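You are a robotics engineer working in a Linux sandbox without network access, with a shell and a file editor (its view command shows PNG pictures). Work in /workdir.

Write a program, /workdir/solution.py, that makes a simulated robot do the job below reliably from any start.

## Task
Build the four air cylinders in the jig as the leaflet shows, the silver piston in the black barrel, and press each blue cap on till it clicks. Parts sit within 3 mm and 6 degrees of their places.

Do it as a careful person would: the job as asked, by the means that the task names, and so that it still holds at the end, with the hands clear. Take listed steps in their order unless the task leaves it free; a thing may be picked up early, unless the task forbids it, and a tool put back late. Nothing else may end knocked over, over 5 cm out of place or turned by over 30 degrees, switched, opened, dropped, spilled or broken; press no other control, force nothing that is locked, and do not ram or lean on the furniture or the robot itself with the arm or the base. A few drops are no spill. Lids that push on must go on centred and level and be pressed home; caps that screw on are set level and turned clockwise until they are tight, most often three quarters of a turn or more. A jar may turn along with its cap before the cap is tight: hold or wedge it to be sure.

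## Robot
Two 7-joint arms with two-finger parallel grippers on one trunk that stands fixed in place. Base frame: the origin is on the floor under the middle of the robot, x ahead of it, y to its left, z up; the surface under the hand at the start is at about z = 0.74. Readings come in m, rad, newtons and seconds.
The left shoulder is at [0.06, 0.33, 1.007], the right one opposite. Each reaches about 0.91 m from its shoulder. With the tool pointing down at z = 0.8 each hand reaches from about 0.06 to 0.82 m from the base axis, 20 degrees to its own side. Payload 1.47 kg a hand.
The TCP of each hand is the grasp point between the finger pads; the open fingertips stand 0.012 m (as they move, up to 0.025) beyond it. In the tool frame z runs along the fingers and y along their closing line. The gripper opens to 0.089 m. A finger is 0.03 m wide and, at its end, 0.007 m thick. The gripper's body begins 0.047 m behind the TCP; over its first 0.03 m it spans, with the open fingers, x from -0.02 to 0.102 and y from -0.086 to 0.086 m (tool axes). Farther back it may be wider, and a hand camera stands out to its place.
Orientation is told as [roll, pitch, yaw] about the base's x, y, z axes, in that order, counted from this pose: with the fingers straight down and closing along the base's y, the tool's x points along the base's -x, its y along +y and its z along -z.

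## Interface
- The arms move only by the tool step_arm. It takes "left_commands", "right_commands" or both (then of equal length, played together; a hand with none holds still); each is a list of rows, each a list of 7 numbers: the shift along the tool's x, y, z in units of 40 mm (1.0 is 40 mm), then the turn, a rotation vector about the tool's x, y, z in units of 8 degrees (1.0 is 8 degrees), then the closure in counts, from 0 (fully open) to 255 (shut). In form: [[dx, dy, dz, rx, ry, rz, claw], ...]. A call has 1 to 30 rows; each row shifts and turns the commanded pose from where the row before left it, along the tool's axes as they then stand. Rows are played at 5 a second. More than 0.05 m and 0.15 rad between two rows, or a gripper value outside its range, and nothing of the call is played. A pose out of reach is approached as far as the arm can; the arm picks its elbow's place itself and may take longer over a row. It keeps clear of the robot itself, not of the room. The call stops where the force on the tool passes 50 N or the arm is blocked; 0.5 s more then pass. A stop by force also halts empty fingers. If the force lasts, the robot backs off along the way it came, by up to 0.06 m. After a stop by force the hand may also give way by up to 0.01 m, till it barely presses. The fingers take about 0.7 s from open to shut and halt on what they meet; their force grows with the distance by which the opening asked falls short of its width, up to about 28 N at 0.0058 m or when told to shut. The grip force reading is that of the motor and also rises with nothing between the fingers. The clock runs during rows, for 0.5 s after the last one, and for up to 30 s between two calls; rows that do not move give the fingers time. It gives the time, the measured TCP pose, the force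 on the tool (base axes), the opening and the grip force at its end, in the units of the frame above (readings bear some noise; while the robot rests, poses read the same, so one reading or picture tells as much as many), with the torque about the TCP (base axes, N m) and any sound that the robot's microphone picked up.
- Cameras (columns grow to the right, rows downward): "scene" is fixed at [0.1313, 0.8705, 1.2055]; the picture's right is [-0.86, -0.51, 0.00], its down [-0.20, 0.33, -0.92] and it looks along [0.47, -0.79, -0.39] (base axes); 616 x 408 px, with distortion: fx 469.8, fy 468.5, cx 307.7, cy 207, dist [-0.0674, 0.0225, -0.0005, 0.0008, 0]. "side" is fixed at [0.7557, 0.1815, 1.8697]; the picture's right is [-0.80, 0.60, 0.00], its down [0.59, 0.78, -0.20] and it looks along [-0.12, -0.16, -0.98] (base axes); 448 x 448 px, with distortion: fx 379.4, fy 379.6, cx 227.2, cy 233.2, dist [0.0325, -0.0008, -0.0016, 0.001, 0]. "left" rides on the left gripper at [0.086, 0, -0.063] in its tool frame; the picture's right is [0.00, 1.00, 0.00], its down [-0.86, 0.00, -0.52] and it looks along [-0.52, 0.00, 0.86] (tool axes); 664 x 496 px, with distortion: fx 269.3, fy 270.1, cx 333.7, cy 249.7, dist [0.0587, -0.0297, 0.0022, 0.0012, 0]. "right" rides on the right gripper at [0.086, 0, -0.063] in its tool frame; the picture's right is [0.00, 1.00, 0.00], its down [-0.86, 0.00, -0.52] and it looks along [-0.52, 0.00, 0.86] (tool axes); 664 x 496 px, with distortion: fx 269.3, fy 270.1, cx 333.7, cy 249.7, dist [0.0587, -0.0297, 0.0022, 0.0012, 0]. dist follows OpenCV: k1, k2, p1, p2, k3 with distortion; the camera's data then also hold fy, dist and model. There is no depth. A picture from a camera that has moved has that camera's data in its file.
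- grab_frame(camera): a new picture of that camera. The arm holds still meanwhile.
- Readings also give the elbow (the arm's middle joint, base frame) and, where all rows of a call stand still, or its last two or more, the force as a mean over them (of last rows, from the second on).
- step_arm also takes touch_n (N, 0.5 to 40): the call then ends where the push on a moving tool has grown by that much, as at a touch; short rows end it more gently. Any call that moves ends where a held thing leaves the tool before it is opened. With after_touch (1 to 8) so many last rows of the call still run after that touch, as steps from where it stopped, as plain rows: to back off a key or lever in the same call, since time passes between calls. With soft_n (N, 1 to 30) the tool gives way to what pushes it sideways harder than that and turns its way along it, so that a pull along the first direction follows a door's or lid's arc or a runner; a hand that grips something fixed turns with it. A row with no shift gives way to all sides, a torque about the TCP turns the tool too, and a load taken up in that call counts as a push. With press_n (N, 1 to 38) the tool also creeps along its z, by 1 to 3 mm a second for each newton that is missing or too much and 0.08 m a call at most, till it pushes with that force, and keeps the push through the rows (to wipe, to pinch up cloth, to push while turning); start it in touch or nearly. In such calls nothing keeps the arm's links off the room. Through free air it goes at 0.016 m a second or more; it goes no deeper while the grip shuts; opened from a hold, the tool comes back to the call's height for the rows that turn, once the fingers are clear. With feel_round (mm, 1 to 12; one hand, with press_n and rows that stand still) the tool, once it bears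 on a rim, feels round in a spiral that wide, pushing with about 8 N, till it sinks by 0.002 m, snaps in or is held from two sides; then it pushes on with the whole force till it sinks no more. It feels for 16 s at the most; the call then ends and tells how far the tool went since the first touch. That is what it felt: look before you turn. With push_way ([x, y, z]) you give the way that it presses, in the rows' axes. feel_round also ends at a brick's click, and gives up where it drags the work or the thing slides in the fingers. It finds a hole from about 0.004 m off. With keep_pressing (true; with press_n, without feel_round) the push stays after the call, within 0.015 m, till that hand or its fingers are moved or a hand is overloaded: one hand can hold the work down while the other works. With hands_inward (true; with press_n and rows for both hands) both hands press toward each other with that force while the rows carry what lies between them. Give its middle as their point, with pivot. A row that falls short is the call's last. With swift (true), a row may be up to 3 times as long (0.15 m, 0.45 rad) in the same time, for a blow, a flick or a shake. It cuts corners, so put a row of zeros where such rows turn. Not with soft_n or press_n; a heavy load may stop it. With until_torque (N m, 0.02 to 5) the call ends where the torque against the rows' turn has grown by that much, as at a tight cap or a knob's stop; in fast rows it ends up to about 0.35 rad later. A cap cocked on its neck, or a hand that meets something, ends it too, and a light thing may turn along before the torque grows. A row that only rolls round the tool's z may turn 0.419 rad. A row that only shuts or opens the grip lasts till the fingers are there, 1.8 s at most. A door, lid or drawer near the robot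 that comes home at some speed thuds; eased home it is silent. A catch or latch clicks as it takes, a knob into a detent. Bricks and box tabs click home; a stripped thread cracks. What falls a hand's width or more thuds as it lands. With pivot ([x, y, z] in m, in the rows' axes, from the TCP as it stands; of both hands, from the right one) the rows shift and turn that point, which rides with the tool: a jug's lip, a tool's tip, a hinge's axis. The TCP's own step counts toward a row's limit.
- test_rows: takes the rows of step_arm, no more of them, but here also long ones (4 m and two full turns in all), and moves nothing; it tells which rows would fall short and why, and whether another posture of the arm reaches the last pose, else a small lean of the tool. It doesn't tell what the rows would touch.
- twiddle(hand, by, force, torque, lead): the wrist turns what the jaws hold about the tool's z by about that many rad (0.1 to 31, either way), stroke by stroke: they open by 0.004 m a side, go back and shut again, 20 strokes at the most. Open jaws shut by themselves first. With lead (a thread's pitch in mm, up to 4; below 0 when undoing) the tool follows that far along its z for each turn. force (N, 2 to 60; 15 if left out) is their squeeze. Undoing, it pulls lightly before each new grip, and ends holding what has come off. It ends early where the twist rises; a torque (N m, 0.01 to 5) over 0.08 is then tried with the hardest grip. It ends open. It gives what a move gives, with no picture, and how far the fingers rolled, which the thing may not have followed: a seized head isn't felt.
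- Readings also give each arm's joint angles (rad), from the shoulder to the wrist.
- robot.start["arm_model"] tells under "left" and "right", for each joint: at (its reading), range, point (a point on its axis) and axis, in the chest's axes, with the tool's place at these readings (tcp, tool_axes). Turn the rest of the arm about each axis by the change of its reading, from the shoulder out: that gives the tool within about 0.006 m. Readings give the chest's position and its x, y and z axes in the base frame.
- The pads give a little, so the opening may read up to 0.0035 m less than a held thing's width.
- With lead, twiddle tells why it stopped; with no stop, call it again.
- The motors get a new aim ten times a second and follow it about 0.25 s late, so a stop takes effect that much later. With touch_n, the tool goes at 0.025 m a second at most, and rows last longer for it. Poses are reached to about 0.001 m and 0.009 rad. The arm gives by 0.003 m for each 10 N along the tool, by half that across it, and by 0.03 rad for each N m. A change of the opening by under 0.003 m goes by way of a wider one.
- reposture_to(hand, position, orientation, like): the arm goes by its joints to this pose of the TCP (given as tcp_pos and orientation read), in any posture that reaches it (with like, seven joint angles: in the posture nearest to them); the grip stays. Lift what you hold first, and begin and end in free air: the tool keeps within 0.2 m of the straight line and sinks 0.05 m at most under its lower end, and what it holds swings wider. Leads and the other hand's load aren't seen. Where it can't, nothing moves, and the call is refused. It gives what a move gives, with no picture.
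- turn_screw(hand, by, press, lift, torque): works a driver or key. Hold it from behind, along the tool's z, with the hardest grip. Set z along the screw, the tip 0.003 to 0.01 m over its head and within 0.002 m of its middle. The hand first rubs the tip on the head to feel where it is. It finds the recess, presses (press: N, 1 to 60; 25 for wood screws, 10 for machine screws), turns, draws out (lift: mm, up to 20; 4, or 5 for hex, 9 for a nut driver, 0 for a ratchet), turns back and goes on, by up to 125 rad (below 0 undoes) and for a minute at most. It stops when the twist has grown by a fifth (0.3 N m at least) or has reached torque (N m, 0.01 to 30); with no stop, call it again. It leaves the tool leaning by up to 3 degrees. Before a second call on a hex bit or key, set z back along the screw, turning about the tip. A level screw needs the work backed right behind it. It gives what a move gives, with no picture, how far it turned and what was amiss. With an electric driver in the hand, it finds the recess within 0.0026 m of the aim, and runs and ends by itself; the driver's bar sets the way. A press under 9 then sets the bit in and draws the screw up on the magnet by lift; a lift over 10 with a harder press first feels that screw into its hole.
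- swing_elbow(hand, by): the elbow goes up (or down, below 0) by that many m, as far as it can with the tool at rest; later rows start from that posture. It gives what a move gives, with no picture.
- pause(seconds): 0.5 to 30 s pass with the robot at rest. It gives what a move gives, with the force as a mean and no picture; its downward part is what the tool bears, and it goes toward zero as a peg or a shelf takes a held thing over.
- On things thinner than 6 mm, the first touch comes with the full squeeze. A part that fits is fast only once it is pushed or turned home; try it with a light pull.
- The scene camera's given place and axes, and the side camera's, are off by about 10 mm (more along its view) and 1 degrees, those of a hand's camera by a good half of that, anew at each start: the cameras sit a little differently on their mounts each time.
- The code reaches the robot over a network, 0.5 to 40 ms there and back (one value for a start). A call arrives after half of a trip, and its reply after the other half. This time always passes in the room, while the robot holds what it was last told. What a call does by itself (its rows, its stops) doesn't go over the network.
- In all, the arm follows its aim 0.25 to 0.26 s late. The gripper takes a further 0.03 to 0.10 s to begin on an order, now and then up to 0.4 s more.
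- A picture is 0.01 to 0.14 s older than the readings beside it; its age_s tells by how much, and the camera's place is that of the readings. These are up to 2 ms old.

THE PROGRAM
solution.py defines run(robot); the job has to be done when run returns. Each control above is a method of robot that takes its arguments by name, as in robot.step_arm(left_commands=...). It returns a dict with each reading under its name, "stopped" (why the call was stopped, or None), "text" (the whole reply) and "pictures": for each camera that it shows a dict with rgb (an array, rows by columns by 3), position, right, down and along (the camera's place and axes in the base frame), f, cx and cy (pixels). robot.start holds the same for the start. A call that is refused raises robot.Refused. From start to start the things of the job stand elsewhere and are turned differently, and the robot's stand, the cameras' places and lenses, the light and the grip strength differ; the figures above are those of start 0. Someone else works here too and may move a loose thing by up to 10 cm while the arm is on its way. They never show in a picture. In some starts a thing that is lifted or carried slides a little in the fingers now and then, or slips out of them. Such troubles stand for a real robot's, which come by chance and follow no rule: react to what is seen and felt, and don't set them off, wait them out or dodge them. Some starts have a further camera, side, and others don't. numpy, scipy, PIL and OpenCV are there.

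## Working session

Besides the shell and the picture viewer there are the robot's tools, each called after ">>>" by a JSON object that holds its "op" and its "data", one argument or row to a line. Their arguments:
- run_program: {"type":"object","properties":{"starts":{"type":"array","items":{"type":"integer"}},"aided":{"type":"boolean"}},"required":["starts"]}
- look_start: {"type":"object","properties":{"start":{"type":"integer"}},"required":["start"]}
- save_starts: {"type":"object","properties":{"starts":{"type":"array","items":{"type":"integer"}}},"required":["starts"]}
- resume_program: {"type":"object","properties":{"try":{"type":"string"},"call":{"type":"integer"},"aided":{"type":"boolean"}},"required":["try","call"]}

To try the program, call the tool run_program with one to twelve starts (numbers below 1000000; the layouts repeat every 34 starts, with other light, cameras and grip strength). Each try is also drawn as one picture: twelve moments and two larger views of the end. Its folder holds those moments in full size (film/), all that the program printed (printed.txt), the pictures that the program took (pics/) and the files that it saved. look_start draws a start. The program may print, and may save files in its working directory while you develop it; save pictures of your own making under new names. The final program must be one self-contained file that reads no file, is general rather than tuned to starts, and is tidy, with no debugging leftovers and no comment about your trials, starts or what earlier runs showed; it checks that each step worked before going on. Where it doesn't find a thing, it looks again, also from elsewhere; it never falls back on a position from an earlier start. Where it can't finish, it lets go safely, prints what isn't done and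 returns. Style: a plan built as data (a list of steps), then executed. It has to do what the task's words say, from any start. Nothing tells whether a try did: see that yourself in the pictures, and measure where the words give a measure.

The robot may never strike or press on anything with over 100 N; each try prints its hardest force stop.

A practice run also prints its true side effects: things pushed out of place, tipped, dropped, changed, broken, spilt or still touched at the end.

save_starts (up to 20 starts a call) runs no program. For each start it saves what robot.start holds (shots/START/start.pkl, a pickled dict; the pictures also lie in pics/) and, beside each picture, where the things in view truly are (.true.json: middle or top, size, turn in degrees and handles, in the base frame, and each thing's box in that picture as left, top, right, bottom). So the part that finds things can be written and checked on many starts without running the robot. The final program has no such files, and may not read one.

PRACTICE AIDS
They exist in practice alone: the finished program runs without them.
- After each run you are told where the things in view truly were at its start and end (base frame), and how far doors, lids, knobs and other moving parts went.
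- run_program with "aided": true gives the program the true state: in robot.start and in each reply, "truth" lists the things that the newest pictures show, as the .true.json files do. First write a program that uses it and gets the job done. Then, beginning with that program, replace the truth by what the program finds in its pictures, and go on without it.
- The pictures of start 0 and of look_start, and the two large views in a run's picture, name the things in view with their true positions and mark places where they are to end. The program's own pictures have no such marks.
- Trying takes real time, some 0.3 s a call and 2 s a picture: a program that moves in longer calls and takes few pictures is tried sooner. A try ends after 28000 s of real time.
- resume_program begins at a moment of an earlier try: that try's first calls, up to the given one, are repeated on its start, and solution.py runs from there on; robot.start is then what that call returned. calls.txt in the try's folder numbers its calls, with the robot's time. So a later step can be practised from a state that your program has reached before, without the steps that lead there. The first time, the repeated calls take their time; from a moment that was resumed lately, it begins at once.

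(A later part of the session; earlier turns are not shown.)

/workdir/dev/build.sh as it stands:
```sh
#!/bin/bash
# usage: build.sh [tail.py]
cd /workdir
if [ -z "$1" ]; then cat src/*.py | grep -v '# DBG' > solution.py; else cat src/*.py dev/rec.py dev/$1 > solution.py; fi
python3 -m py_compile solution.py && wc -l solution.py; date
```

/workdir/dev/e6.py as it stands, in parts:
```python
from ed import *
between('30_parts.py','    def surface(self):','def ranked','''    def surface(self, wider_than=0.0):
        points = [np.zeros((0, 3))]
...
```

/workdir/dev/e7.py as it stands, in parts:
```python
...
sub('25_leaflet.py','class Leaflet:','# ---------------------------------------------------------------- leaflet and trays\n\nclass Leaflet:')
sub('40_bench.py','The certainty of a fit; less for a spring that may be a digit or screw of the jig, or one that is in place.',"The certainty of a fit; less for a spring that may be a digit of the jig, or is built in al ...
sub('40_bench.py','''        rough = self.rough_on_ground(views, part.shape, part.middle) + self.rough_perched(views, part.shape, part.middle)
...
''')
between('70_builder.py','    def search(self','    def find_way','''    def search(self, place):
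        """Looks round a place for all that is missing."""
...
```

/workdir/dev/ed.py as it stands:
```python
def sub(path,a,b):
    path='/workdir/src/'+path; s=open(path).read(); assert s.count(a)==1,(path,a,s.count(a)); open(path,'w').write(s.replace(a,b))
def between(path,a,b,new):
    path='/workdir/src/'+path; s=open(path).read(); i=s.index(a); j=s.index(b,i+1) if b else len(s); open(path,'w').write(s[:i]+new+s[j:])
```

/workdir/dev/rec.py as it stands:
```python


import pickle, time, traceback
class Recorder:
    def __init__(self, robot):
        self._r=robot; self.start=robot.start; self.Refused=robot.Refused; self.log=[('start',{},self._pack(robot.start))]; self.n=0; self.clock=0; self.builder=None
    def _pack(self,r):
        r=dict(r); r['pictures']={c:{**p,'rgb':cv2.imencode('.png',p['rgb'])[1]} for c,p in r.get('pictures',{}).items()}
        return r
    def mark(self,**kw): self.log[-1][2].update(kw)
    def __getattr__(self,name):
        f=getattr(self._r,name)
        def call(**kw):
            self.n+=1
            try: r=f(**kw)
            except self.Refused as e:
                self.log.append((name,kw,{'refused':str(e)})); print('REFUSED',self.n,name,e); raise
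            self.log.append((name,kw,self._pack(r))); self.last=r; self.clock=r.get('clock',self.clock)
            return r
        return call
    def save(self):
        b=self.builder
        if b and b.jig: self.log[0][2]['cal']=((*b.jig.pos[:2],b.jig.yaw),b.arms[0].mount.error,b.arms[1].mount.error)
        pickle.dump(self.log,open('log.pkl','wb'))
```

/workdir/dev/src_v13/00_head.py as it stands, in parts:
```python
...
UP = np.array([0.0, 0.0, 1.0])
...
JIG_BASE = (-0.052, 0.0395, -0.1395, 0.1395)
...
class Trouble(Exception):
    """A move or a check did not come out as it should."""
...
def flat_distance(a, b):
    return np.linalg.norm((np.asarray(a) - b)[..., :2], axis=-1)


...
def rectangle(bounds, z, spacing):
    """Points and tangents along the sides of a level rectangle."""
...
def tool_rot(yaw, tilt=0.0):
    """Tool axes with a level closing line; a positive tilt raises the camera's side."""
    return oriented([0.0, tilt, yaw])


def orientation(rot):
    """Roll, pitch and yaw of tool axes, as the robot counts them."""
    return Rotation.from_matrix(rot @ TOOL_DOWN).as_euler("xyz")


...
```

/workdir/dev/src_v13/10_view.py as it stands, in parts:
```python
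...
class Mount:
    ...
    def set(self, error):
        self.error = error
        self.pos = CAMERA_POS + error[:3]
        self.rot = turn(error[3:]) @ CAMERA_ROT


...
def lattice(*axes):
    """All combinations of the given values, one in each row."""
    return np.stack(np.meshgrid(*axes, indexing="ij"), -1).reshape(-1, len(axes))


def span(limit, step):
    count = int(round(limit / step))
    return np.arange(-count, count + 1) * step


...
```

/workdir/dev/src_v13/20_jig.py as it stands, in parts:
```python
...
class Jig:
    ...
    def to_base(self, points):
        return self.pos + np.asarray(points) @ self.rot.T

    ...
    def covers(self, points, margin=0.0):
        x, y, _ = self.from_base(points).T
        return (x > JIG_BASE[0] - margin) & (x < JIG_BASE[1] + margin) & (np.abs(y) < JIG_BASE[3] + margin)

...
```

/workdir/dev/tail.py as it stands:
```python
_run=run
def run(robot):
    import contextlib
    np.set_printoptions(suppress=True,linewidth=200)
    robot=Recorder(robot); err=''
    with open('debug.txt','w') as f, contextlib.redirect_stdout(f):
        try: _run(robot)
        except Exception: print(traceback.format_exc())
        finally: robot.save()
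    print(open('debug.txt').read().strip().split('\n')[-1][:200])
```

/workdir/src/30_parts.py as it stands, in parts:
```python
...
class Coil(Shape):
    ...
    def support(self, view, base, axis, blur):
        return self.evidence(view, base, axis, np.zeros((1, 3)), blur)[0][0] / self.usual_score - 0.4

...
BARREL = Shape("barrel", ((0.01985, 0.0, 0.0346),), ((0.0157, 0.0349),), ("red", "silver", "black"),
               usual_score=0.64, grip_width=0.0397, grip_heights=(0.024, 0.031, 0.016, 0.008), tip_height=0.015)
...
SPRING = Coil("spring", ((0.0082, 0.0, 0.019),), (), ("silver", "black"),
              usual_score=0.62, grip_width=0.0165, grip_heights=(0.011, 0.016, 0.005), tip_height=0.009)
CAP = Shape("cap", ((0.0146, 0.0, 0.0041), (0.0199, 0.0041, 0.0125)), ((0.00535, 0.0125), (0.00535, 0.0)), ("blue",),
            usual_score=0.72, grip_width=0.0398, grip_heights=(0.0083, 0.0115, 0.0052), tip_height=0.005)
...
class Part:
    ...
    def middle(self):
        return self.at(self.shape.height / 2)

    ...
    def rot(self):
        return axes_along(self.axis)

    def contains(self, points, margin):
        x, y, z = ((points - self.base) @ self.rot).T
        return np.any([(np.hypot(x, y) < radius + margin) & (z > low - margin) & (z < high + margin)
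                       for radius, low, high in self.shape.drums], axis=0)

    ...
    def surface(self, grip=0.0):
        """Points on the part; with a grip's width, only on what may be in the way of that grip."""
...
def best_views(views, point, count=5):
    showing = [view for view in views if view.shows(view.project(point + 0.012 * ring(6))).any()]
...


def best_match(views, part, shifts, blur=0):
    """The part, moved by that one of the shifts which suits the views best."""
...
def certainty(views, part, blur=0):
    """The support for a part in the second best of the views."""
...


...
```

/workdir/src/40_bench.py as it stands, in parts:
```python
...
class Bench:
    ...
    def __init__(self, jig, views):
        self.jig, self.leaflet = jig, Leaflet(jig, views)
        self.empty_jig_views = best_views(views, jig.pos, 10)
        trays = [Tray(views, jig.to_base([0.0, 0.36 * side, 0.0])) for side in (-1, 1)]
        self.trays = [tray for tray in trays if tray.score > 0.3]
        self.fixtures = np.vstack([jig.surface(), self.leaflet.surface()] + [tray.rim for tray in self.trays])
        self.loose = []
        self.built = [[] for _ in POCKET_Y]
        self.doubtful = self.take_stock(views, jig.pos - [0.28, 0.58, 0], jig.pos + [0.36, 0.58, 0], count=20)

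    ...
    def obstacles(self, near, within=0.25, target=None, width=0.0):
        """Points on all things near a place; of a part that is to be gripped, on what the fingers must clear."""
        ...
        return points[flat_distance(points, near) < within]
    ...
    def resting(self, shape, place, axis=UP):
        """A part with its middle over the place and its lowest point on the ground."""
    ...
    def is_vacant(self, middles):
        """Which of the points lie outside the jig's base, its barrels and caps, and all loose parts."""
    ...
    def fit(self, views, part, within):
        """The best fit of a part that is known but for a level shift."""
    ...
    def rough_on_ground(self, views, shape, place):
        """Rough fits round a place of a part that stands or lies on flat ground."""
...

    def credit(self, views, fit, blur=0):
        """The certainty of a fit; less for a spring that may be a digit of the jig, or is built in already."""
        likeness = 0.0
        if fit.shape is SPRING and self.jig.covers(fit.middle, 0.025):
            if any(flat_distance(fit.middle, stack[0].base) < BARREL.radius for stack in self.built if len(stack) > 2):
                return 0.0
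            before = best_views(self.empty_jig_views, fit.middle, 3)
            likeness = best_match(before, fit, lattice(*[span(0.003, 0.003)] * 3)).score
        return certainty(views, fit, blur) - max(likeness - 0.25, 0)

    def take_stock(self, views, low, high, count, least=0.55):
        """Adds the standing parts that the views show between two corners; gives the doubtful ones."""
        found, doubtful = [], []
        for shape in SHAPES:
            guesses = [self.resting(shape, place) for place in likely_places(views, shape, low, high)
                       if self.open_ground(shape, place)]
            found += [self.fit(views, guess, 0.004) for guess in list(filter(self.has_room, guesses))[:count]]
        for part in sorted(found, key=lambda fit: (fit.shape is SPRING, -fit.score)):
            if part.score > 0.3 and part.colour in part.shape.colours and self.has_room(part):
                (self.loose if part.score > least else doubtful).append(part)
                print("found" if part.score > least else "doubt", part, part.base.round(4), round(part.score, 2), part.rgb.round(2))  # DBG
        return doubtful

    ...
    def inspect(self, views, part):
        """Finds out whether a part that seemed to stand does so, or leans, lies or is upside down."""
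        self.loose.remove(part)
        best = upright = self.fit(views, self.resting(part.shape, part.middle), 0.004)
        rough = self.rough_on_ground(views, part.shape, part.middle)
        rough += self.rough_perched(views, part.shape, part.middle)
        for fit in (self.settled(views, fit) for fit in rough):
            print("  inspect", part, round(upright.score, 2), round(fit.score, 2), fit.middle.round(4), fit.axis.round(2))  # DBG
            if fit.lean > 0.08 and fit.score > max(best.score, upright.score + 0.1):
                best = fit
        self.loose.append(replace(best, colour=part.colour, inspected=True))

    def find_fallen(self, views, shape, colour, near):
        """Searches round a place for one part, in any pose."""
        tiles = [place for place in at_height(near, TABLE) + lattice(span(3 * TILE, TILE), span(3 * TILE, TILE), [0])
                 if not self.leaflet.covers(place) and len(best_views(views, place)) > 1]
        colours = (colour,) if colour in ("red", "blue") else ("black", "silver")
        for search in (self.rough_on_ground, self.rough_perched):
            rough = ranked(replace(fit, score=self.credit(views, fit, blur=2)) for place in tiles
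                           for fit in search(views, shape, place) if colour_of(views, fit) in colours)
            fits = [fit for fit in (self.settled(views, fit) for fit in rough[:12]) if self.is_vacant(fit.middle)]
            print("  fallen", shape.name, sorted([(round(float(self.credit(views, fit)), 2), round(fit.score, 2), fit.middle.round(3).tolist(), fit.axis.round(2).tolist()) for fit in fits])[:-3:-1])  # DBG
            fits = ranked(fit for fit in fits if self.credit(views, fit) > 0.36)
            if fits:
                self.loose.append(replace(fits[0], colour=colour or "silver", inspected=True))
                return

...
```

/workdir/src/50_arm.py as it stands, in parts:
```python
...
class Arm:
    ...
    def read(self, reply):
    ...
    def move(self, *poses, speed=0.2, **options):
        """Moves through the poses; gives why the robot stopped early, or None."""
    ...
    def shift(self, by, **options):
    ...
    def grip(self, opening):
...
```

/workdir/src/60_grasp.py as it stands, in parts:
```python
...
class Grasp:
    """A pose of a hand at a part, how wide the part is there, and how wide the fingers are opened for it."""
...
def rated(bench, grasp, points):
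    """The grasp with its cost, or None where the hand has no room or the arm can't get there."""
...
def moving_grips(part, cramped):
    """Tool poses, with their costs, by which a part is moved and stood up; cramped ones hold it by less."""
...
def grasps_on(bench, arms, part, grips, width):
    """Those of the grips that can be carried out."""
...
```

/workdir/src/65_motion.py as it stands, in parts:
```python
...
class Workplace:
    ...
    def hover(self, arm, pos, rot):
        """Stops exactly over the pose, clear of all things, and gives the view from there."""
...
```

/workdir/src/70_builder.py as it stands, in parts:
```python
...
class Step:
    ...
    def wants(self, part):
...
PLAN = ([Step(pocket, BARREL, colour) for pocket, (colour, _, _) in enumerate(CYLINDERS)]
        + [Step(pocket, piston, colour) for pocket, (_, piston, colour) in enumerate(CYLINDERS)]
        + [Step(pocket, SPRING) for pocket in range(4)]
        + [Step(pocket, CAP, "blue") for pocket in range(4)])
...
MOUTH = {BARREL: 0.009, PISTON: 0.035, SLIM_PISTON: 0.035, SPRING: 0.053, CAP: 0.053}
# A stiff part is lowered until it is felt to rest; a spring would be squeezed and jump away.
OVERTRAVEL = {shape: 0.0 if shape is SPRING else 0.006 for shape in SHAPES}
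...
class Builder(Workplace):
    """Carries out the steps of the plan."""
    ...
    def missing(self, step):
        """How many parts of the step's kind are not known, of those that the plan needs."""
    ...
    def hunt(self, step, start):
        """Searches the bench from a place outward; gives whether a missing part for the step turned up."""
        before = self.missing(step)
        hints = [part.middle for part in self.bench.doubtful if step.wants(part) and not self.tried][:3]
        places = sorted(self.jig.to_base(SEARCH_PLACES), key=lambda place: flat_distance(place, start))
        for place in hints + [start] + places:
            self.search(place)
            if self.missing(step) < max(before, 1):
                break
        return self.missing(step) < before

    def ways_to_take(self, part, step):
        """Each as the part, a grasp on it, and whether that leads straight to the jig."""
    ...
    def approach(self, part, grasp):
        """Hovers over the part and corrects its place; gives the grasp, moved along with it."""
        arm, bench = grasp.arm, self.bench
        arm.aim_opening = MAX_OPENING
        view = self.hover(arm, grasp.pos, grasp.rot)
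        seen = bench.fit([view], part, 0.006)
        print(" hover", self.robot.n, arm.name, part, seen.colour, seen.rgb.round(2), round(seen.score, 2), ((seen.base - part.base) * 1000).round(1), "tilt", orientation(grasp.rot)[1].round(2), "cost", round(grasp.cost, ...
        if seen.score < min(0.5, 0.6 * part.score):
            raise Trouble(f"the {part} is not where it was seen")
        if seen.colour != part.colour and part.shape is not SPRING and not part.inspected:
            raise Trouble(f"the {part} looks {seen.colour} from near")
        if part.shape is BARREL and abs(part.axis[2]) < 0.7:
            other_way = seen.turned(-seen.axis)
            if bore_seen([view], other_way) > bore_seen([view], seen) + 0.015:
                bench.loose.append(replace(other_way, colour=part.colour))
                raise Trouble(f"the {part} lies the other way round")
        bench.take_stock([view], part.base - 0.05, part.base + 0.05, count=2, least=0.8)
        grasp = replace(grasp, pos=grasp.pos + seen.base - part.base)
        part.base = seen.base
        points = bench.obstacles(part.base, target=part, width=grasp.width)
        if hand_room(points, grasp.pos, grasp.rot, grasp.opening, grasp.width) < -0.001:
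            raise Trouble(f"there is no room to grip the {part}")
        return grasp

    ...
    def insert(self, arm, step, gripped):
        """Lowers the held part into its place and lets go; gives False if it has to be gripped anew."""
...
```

```bash
cd /workdir/dev; python3 -u t35.py "[37,19]" v; grep -B1 -A4 'looked around 318' ../runs/012_start27/debug.txt | cut -c1-200; grep -h 'fallen spring' ../runs/01[1-3]_*/debug.txt | cut -c1-160; grep -h -E '^(doubt).*spring' ../runs/01[1-3]_*/debug.txt | sed 's/.*\] \([0-9.]*\) \[.*/\1/' | sort | uniq -c | tr '\n' ' '
```

```text
  fallen spring [(0.3, 0.75, [0.361, 0.015, 0.748], [0.44, -0.9, 0.0]), (0.29, 0.75, [0.361, 0.015, 0.748], [0.42, -0.91, 0.0])]
  fallen spring [(0.28, 0.58, [0.511, -0.031, 0.764], [-1.0, -0.02, -0.07]), (0.27, 0.75, [0.511, 0.029, 0.764], [-0.78, -0.48, 0.4])]
37 blue cap [0.5769 0.2422 0.7502] [0. 0. 1.] 0.99 w 0.0398 ori [0.   0.   2.09] cost 0.4 mid [ 0.  0. 23.] down lean 0.0 drop 0.0 t 0
  inspect  spring 0.93 1.02 [ 0.4723 -0.137   0.7482] [0.17 0.99 0.  ]
  inspect  spring 0.93 1.02 [ 0.4724 -0.1375  0.7482] [ 0.08 -1.    0.  ]
  inspect  spring 0.93 1.02 [ 0.4723 -0.137   0.7482] [0.18 0.98 0.  ]
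  inspect  spring 0.93 1.02 [ 0.4723 -0.1368  0.7482] [0.16 0.99 0.  ]
  inspect  spring 0.93 1.02 [ 0.4723 -0.1368  0.7482] [0.16 0.99 0.  ]
  inspect  spring 0.93 1.03 [ 0.4723 -0.1368  0.7482] [0.15 0.99 0.  ]
19  spring [ 0.472  -0.1368  0.7495] [0. 0. 1.] 0.93 w 0.0165 ori [ 0.    0.   -1.05] cost 0.5 mid [ 0.  0. 24.] down lean 0.0 drop 0.0 t 0
  set down 304 [0.2 0.7 0.8] [-0. -0.  1.]
  looked around 318 [0.368 0.001 0.75 ]
doubt silver spring [0.3614 0.018  0.74  ] 0.52 [0.88 0.95 0.88]
  fallen spring [(0.39, 0.77, [0.359, 0.017, 0.746], [-0.18, 0.92, 0.36]), (0.38, 0.77, [0.359, 0.017, 0.746], [-0.15, 0.92, 0.37])]
 hover 327 right silver spring silver [1.12 1.21 1.14] 1.35 [ 1.7 -1.4  0. ] tilt -0.19 cost 3.0
doubt silver spring [ 0.4381 -0.0524  0.74  ] 0.47 [0.66 0.73 0.69]
  fallen spring [(0.04, 0.59, [0.419, 0.01, 0.748], [0.83, -0.32, 0.45]), (0.0, 0.44, [0.424, -0.006, 0.753], [0.25, 0.92, 0.3])]
  fallen spring [(0.52, 0.91, [0.56, -0.049, 0.771], [-0.5, -0.59, 0.63]), (0.51, 0.91, [0.561, -0.05, 0.772], [0.81, 0.16, 0.56])]
  fallen spring [(0.11, 0.68, [0.417, 0.008, 0.752], [0.88, 0.14, 0.46]), (0.1, 0.67, [0.416, 0.008, 0.751], [0.88, 0.14, 0.46])]
  fallen spring [(0.75, 1.13, [0.56, -0.049, 0.769], [-0.76, -0.58, 0.3]), (0.73, 1.13, [0.56, -0.049, 0.771], [-0.85, -0.47, 0.24])]
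  fallen spring [(0.0, 0.43, [0.43, 0.057, 0.753], [0.18, -0.96, 0.21]), (0.0, 0.38, [0.402, -0.205, 0.747], [0.25, 0.85, 0.46])]
  fallen spring [(0.62, 1.0, [0.552, -0.096, 0.797], [-0.42, 0.69, 0.59]), (0.61, 1.0, [0.552, -0.096, 0.797], [-0.45, 0.67, 0.59])]
  fallen spring [(0.17, 0.61, [0.515, 0.052, 0.744], [-0.9, -0.4, -0.17]), (0.13, 0.63, [0.514, 0.051, 0.743], [0.83, 0.52, 0.2])]
  fallen spring [(0.53, 0.83, [0.597, -0.024, 0.77], [0.03, 0.0, 1.0]), (0.41, 0.79, [0.597, -0.023, 0.774], [0.24, 0.69, 0.69])]
  fallen spring [(0.13, 0.49, [0.563, 0.097, 0.746], [0.99, 0.03, 0.13]), (0.13, 0.49, [0.563, 0.097, 0.746], [-0.99, -0.02, -0.14])]
  fallen spring [(0.27, 0.65, [0.557, 0.049, 0.789], [-0.07, 0.87, 0.5]), (0.27, 0.65, [0.557, 0.049, 0.789], [-0.08, 0.87, 0.49])]
  fallen spring [(0.2, 0.92, [0.562, 0.102, 0.745], [-0.15, 0.89, 0.43]), (0.19, 0.92, [0.562, 0.102, 0.745], [-0.16, 0.88, 0.45])]
  fallen spring [(0.34, 1.02, [0.566, 0.103, 0.741], [-0.69, 0.22, 0.69]), (0.33, 1.02, [0.566, 0.103, 0.741], [-0.7, 0.21, 0.69])]
  fallen spring [(0.2, 0.59, [0.571, 0.105, 0.745], [0.9, 0.06, 0.42]), (0.19, 0.6, [0.572, 0.105, 0.745], [-0.96, 0.04, 0.27])]
  fallen spring [(0.24, 0.61, [0.569, 0.105, 0.742], [0.73, 0.15, 0.67]), (0.19, 0.59, [0.571, 0.105, 0.744], [0.9, 0.08, 0.43])]
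  fallen spring [(0.0, 0.51, [0.577, 0.094, 0.743], [-0.37, -0.8, 0.46]), (0.0, 0.5, [0.577, 0.094, 0.743], [0.41, 0.9, -0.17])]
  fallen spring [(0.22, 0.63, [0.557, 0.049, 0.791], [-0.37, -0.86, 0.34]), (0.21, 0.63, [0.557, 0.049, 0.791], [-0.36, -0.87, 0.34])]
  fallen spring [(0.01, 0.46, [0.616, 0.077, 0.748], [-0.09, 0.98, -0.17]), (0.0, 0.46, [0.616, 0.075, 0.749], [0.09, -0.97, 0.23])]
  fallen spring [(0.17, 0.44, [0.725, -0.02, 0.794], [-0.79, -0.24, 0.57]), (0.17, 0.42, [0.607, -0.068, 0.759], [-0.98, -0.07, 0.21])]
  fallen spring [(0.39, 0.77, [0.359, 0.017, 0.746], [-0.18, 0.92, 0.36]), (0.38, 0.77, [0.359, 0.017, 0.746], [-0.15, 0.92, 0.37])]
     15 0.3      39 0.31      36 0.32      42 0.33      26 0.34      24 0.35      25 0.36      20 0.37      15 0.38      16 0.39      10 0.4       9 0.41       6 0.42       6 0.43       4 0.44       4 0.45       4 0.46       1 0.47       1 0.48       5 0.5       1 0.51       4 0.52       2 0.53       6 0.54       2 0.55       2 0.57       2 0.6       2 0.62       1 0.67       1 0.68       1 0.69 
```

```bash
cd /workdir; cat src/10_view.py
```

```text
# ---------------------------------------------------------------- pictures

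def sample(image, uv, mode=cv2.INTER_LINEAR):
    """The image's values at an array of pixel positions; zero outside the image."""
    values = cv2.remap(image, uv.reshape(-1, uv.shape[-2], 2).astype(np.float32), None, mode)
    return values.reshape(uv.shape[:-1] + image.shape[2:])


def edge_field(rgb):
    """Edge direction as (cos, sin) of the doubled angle; faint edges count nearly in full."""
    level = np.log(rgb + 25)
    gx = cv2.Sobel(level, cv2.CV_32F, 1, 0, scale=1 / 8)
    gy = cv2.Sobel(level, cv2.CV_32F, 0, 1, scale=1 / 8)
    xx, xy, yy = (gx * gx).sum(2), (gx * gy).sum(2), (gy * gy).sum(2)
    strength = xx + yy
    floor = 0.025 ** 2 + 6 * np.median(strength) + 0.3 * cv2.GaussianBlur(strength, (0, 0), 1.5)
    return np.stack([xx - yy, 2 * xy], -1) / (strength + floor)[..., None]


def ripple_field(grey):
    """Near 1 on fine bright and dark lines, such as a spring's coils, and near 0 elsewhere."""
    level = np.log(grey + 25)
    patch = cv2.getStructuringElement(cv2.MORPH_ELLIPSE, (5, 5))
    ripple = (cv2.morphologyEx(level, cv2.MORPH_CLOSE, patch) - cv2.morphologyEx(level, cv2.MORPH_OPEN, patch)) ** 2
    return cv2.GaussianBlur(ripple / (ripple + 0.1 ** 2), (0, 0), 1)


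class Mount:
    """Where a hand camera sits on its tool: a shift and a turn away from the nominal place."""

    def __init__(self):
        self.set(np.zeros(6))

    def set(self, error):
        self.error = error
        self.pos = CAMERA_POS + error[:3]
        self.rot = turn(error[3:]) @ CAMERA_ROT


class View:
    """A hand camera's picture, with the tool pose and the opening that it was taken at."""

    def __init__(self, picture, mount, tool_pos, tool_axes, opening):
        self.lens, self.mount = picture, mount
        self.tool_pos, self.tool_axes = tool_pos, tool_axes
        self.rgb = cv2.GaussianBlur(picture["rgb"].astype(np.float32), (0, 0), 0.6)
        self.clear = self._clear_of_fingers(opening)
        self.edges = {0: edge_field(self.rgb)}
        self.grey = self.rgb.mean(2)
        self.texture = ripple_field(self.grey)

    @property
    def eye(self):
        return self.tool_pos + self.tool_axes @ self.mount.pos

    def project(self, points):
        """Pixel positions; points far outside the field of view get one outside the picture."""
        q = (points - self.eye) @ (self.tool_axes @ self.mount.rot)
        depth = np.maximum(q[..., 2], 1e-4)
        x, y = q[..., 0] / depth, q[..., 1] / depth
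        k1, k2, p1, p2, k3 = self.lens["dist"]
        r2 = x * x + y * y
        held = np.minimum(r2, 2.8)
        scale = 1 + held * (k1 + held * (k2 + held * k3))
        near = held / np.maximum(r2, 1e-12)
        u = x * scale + near * (2 * p1 * x * y + p2 * (r2 + 2 * x * x))
        v = y * scale + near * (p1 * (r2 + 2 * y * y) + 2 * p2 * x * y)
        uv = np.stack([self.lens["f"] * u + self.lens["cx"], self.lens["fy"] * v + self.lens["cy"]], -1)
        return np.clip(uv, -20000, 20000)

    def project_moved(self, points, shifts):
        """Pixel positions of a small set of points after each of many short shifts."""
        middle, along = points.mean(0), self.tool_axes @ self.mount.rot[:, 2]
        scale = ((middle - self.eye) @ along) / np.maximum((middle + shifts - self.eye) @ along, 0.01)
        pattern = np.vstack([np.tile(np.eye(2), len(points)), (self.project(points) - self.project(middle)).ravel()])
        places = np.c_[self.project(middle + shifts), scale]
        return (places.astype(np.float32) @ pattern.astype(np.float32)).reshape(len(shifts), -1, 2)

    def shows(self, uv):
        """Which pixel positions are inside the picture and not covered by the fingers."""
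        return sample(self.clear, uv, cv2.INTER_NEAREST) > 0

    def brightness(self, uv):
        return np.log(sample(self.grey, uv) + 25)

    def trace(self, points, tangents):
        """Pixel positions of points on an outline, and the outline's normals there."""
        uv = self.project(points)
        along = unit(self.project(points + 1e-4 * tangents) - uv)
        return uv, np.stack([along[..., 1], -along[..., 0]], -1)

    def agreement(self, points, tangents, shifts=None, blur=0):
        """For each outline point: how well an edge follows it (-1 to 1), and whether it shows."""
        if blur not in self.edges:
            self.edges[blur] = cv2.GaussianBlur(self.edges[0], (0, 0), blur)
        uv, normal = self.trace(points, tangents)
        if shifts is not None:
            uv = self.project_moved(points, shifts)
        field, (nx, ny) = sample(self.edges[blur], uv), np.moveaxis(normal.astype(np.float32), -1, 0)
        return field[..., 0] * (nx * nx - ny * ny) + field[..., 1] * (2 * nx * ny), self.shows(uv)

    def nearest_edges(self, points, tangents, reach):
        """Searches across an outline for edges; gives which were found, where, and the normals."""
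        uv, normal = self.trace(points, tangents)
        steps = np.arange(-reach - 0.5, reach + 0.51, 0.25)
        profile = sample(self.rgb, uv[:, None] + normal[:, None] * steps[:, None], cv2.INTER_CUBIC)
        slope = np.linalg.norm(profile[:, 4:] - profile[:, :-4], axis=2)
        steps, index = steps[2:-2], np.arange(len(uv))
        best = (slope * np.exp(-0.5 * (steps / reach) ** 2)).argmax(1)
        for _ in range(3):
            best = np.clip(best, 1, len(steps) - 2)
            here = slope[index, best]
            best = best + (slope[index, best + 1] > here) - 1 * (slope[index, best - 1] > here)
        found = (best > 0) & (best < len(steps) - 1) & self.shows(uv)
        best = np.clip(best, 1, len(steps) - 2)
        before, peak, after = (slope[index, best + k] for k in (-1, 0, 1))
        offset = steps[best] + 0.25 * np.clip(0.5 * (before - after) / (before - 2 * peak + after - 1e-6), -1, 1)
        return found & (peak > 4), uv + normal * offset[:, None], normal

    def _clear_of_fingers(self, opening):
        clear = np.zeros(self.rgb.shape[:2], np.uint8)
        clear[4:-4, 4:-4] = 1
        tip, inner = tip_reach(opening), opening / 2
        sections = [(tip + 0.001, 0.0165, inner - 0.001, inner + 0.008),
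                    (tip - 0.036, 0.0165, inner - 0.001, inner + 0.013),
                    (tip - 0.052, 0.019, inner - 0.001, inner + 0.022),
                    (-0.07, 0.02, inner / 3, 0.06 + inner / 3)]
        for side in (-1, 1):
            for pair in zip(sections, sections[1:]):
                corners = np.array([[x, side * y, z] for z, half, *across in pair
                                    for x in (-half, half) for y in across])
                uv = self.project(self.tool_pos + corners @ self.tool_axes.T)
                cv2.fillConvexPoly(clear, cv2.convexHull(uv.astype(np.int32)), 0)
        return clear


def lattice(*axes):
    """All combinations of the given values, one in each row."""
    return np.stack(np.meshgrid(*axes, indexing="ij"), -1).reshape(-1, len(axes))


def span(limit, step):
    count = int(round(limit / step))
    return np.arange(-count, count + 1) * step


def fit_edges(views, outline, values, spread, reaches):
    """Adjusts values until outline(view, values) lies on the edges of all views.

    outline gives points, tangents and which of them can be seen. spread is how far each value is
    expected to be off; reaches are the search widths in pixels, one for each round. Gives the
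    values and the share of outline points that ended on an edge.
    """
    prior, spread, share = np.array(values, float), np.array(spread, float), 0.0
    values = prior
    for reach in reaches:
        matches, expected = [], 0
        for view in views:
            points, tangents, seen = outline(view, values)
            found, uv, normal = view.nearest_edges(points, tangents, reach)
            expected += np.sum(seen & view.shows(uv))
            matches.append((view, found & seen, uv[found & seen], normal[found & seen]))

        def residuals(trial):
            gaps = [((view.project(outline(view, trial)[0][used]) - uv) * normal).sum(1)
                    for view, used, uv, normal in matches]
            return np.concatenate(gaps + [0.3 * (trial - prior) / spread])

        fit = least_squares(residuals, values, loss="cauchy", f_scale=reach / 4, x_scale=spread, max_nfev=6)
        values = fit.x
        share = np.sum(np.abs(fit.fun[:-len(prior)]) < 0.8) / max(expected, 1)
    return values, share
```

```bash
cd /workdir/dev; cat > /tmp/t.py <<'E'
import glob,re,numpy as np
out=[]
for f in sorted(glob.glob('/workdir/runs/01[1-3]_*/debug.txt')):
    grp=[]
    for l in list(open(f))+['']:
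        if l.startswith('  inspect') and 'spring' in l:
            w=l.split(); m,a=[np.array([float(x) for x in s.split()]) for s in re.findall(r'\[(.*?)\]',l)]
            grp.append((float(w[3]),float(w[4]),a[2]))
        elif grp:
            out.append(round(max([s-u for u,s,z in grp if z<.75],default=-9),2)); grp=[]
print(sorted(out))
E
python3 /tmp/t.py
```

```text
[-0.21, -0.2, -0.2, -0.19, -0.18, -0.17, -0.15, -0.15, -0.14, -0.14, -0.14, -0.12, -0.12, -0.11, -0.11, -0.04, 0.14, 0.24, 0.25, 0.3, 0.3, 0.3, 0.31, 0.31, 0.31, 0.31, 0.32, 0.32, 0.33, 0.33, 0.33, 0.34, 0.34, 0.35, 0.36, 0.36, 0.37, 0.37, 0.38, 0.41, 0.42, 0.43, 0.43, 0.45, 0.47, 0.48]
```

```bash
cd /workdir && cat > /tmp/e.py <<'E'
import sys; sys.path.insert(0,'/workdir/dev')
from ed import *
n='40_bench.py'
sub(n,'max(best.score, upright.score + 0.1):','max(best.score, upright.score + margin):')
sub(n,'''        rough = self.rough_on_ground(views, part.shape, part.middle)
''','''        margin = 0.04 if part.shape is SPRING else 0.1
        rough = self.rough_on_ground(views, part.shape, part.middle)
''')
between(n,'    def credit(','    def take_stock(','''    def credit(self, views, fit, blur=0):
        """The certainty of a fit; less where a find led to nothing, or a spring may be a digit or built in."""
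        doubt = 0.15 * sum(np.linalg.norm(fit.middle - find.middle) < 0.008 for find in self.finds)
        if fit.shape is SPRING and self.jig.covers(fit.middle, 0.025):
            if any(flat_distance(fit.middle, stack[0].base) < BARREL.radius for stack in self.built if len(stack) > 2):
                return 0.0
            before = best_views(self.empty_jig_views, fit.middle, 3)
            doubt += max(best_match(before, fit, lattice(*[span(0.003, 0.003)] * 3)).score - 0.1, 0.15)
        return certainty(views, fit, blur) - doubt

''')
sub(n,'        self.loose = []\n','        self.loose, self.finds = [], []\n')
sub(n,'''                self.loose.append(replace(fits[0], colour=colour or "silver", inspected=True))
''','''                self.finds.append(fits[0])
                self.loose.append(replace(fits[0], colour=colour or "silver", inspected=True))
''')
sub('30_parts.py','self.usual_score - 0.4','self.usual_score - 0.25')
b='70_builder.py'
sub(b,'''            if self.missing(step) < max(before, 1):
                break
        return self.missing(step) < before
''','''            if self.missing(step) < max(before, 1):
                return self.missing(step) < before
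        self.bench.finds.clear()
        return False
''')
sub(b,'a spring would be squeezed and jump away.','a pressed spring may jump away.')
E
python3 /tmp/e.py; cat > dev/tail_drop2.py <<'E'
_ins=Builder.insert; _done=set(); _plan={}; _carry=Builder.carry_out; _ways=Builder.ways_to_take
def _carry_out(self,step):
    if not _plan:
        rng=_plan['rng']=np.random.default_rng(int(self.robot.start['pictures']['left']['rgb'].sum()))
        _plan['pocket']=rng.integers(4)
    if step.pocket==_plan['pocket'] and step.shape is not CAP: _carry(self,step)
def _ways_to_take(self,part,step):
    if step.wants(part) and not part.inspected and any(p.inspected and step.wants(p) for p in self.bench.loose): return []
    w=_ways(self,part,step)
    if PLAN.index(step) not in _done:
        g=grasps_on(self.bench,self.arms,part,[x for x in moving_grips(part,False) if abs(orientation(x[1])[1]-.875)<.2],part.shape.grip_width)
        w=[(part,replace(x,cost=x.cost-20),True) for x in g]+[(a,b,False) for a,b,c in w]
    return w
def _insert(self,arm,step,gripped):
    k=PLAN.index(step); rng=_plan['rng']
    if k in _done: return _ins(self,arm,step,gripped)
    _done.add(k); b=self.bench; h=arm.held; sh=step.shape
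    tilt=np.arctan2(h.axis[0],-h.axis[2])-np.pi/2
    for _ in range(3000):
        how=rng.choice(['jig','jig','rim','part']); rot=tool_rot(rng.uniform(0,6.28),tilt)
        pts={'jig':self.jig.to_base(rectangle(JIG_BASE,0,.004)[0]),'rim':np.vstack([t.rim for t in b.trays]),'part':np.vstack([p.surface() for p in b.loose])}[how]
        spot=pts[rng.integers(len(pts))]+np.r_[rng.uniform(-.03,.03,2),0]
        if self.jig.covers(spot) or abs(spot[1])>.4: continue
        p=b.resting(sh,spot,rot@h.axis); ob=b.obstacles(spot); gap=np.linalg.norm(p.surface()[:,None]-ob,axis=-1).min()
        if not .002<gap<.005 or p.contains(ob,.002).any() or not b.is_vacant(p.middle): continue
        pos=p.base-rot@h.base
        for drop in (0,.002,.004,.006,.008,.010):
            g=rated(b,Grasp(arm,pos+drop*UP,rot,sh.grip_width,sh.grip_width+.008),ob)
            if g: break
        if g: break
    self.hover(arm,g.pos,g.rot); arm.move((g.pos,g.rot),speed=.025,touch_n=4); arm.grip(sh.grip_width+.007); arm.shift(.07*UP); arm.grip(0.0)
    print('INJECT',how,p.middle.round(3),p.axis.round(2),drop,self.robot.n)
    raise Trouble('dropped')
Builder.insert=_insert; Builder.carry_out=_carry_out; Builder.ways_to_take=_ways_to_take
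E
cat dev/tail.py >> dev/tail_drop2.py; sed -i 's/"cost", round(grasp.cost, 1))  # DBG/"cost", round(grasp.cost, 1), "FACE" * (grasp.width != part.shape.grip_width))  # DBG/' src/70_builder.py; cat dev/sm2.py; dev/build.sh tail_drop2.py
```

```text
import sys,re,glob
for d in sorted(glob.glob(f'/workdir/runs/{int(sys.argv[1]):03d}_start*')):
    if len(sys.argv)>2 and d.split('start')[1] not in sys.argv[2:]: continue
    o=[]; started=False
    for l in open(d+'/debug.txt'):
        w=l.split()
        if not w: continue
        m=re.match(r'(.*) in pocket (\d) [\d.]+$',l.strip())
        if m: started=True; o.append('\n  '+m[1].split()[-1][:3]+m[2]+':'); continue
        if not started: continue
        br=re.findall(r'\[([^\]]*)\]',l)
        if w[0]=='INJECT': o.append('INJ-'+w[1])
        elif w[0]=='looked': o.append('L'+w[2])
        elif w[0]=='hover': o.append(f'h{w[1]}(t{w[-3]},c{w[-1]})' if float(w[-1])>2.5 else 'h')
        elif w[0]=='set': o.append(f'set(az{br[1].split()[2]},dz{br[0].split()[2]})')
        elif w[0]=='down': o.append('dn'+br[0].split()[2]+('!' if 'snap' in l else ''))
        elif w[0]=='seated': o.append('s'+w[2])
        elif w[0]=='forgot': o.append('forgot-'+w[2])
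        elif w[0] in('touched','press','Not','Traceback','REFUSED','repose'): o.append(l.strip()[:70])
        elif ': ' in l and 'pocket' in l: o.append('<'+l.split(': ',1)[1].strip()[:45]+'>') if 'dropped' not in l else 0
    print('==',d.split('/')[-1],re.sub(r'\n  \w+:( (?=\n)|$)','',' '.join(o)))
1727 solution.py
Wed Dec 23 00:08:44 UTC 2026
```

```bash
cd /workdir && sed -i 's/-.875)<.2\]/-1.06)<.1]/' dev/tail_drop2.py && python3 - <<'E'
s=open('dev/sm2.py').read()
s=s.replace("        if w[0]=='INJECT'","        if w[-1]=='FACE': o.append('FACE'); w.pop()\n        if w[0]=='INJECT'")
open('dev/sm2.py','w').write(s)
E
dev/build.sh tail_drop2.py; df -h /workdir | tail -1
```

```text
1727 solution.py
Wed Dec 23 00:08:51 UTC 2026
/dev/vda        252G  6.8G   75G   9% /
```

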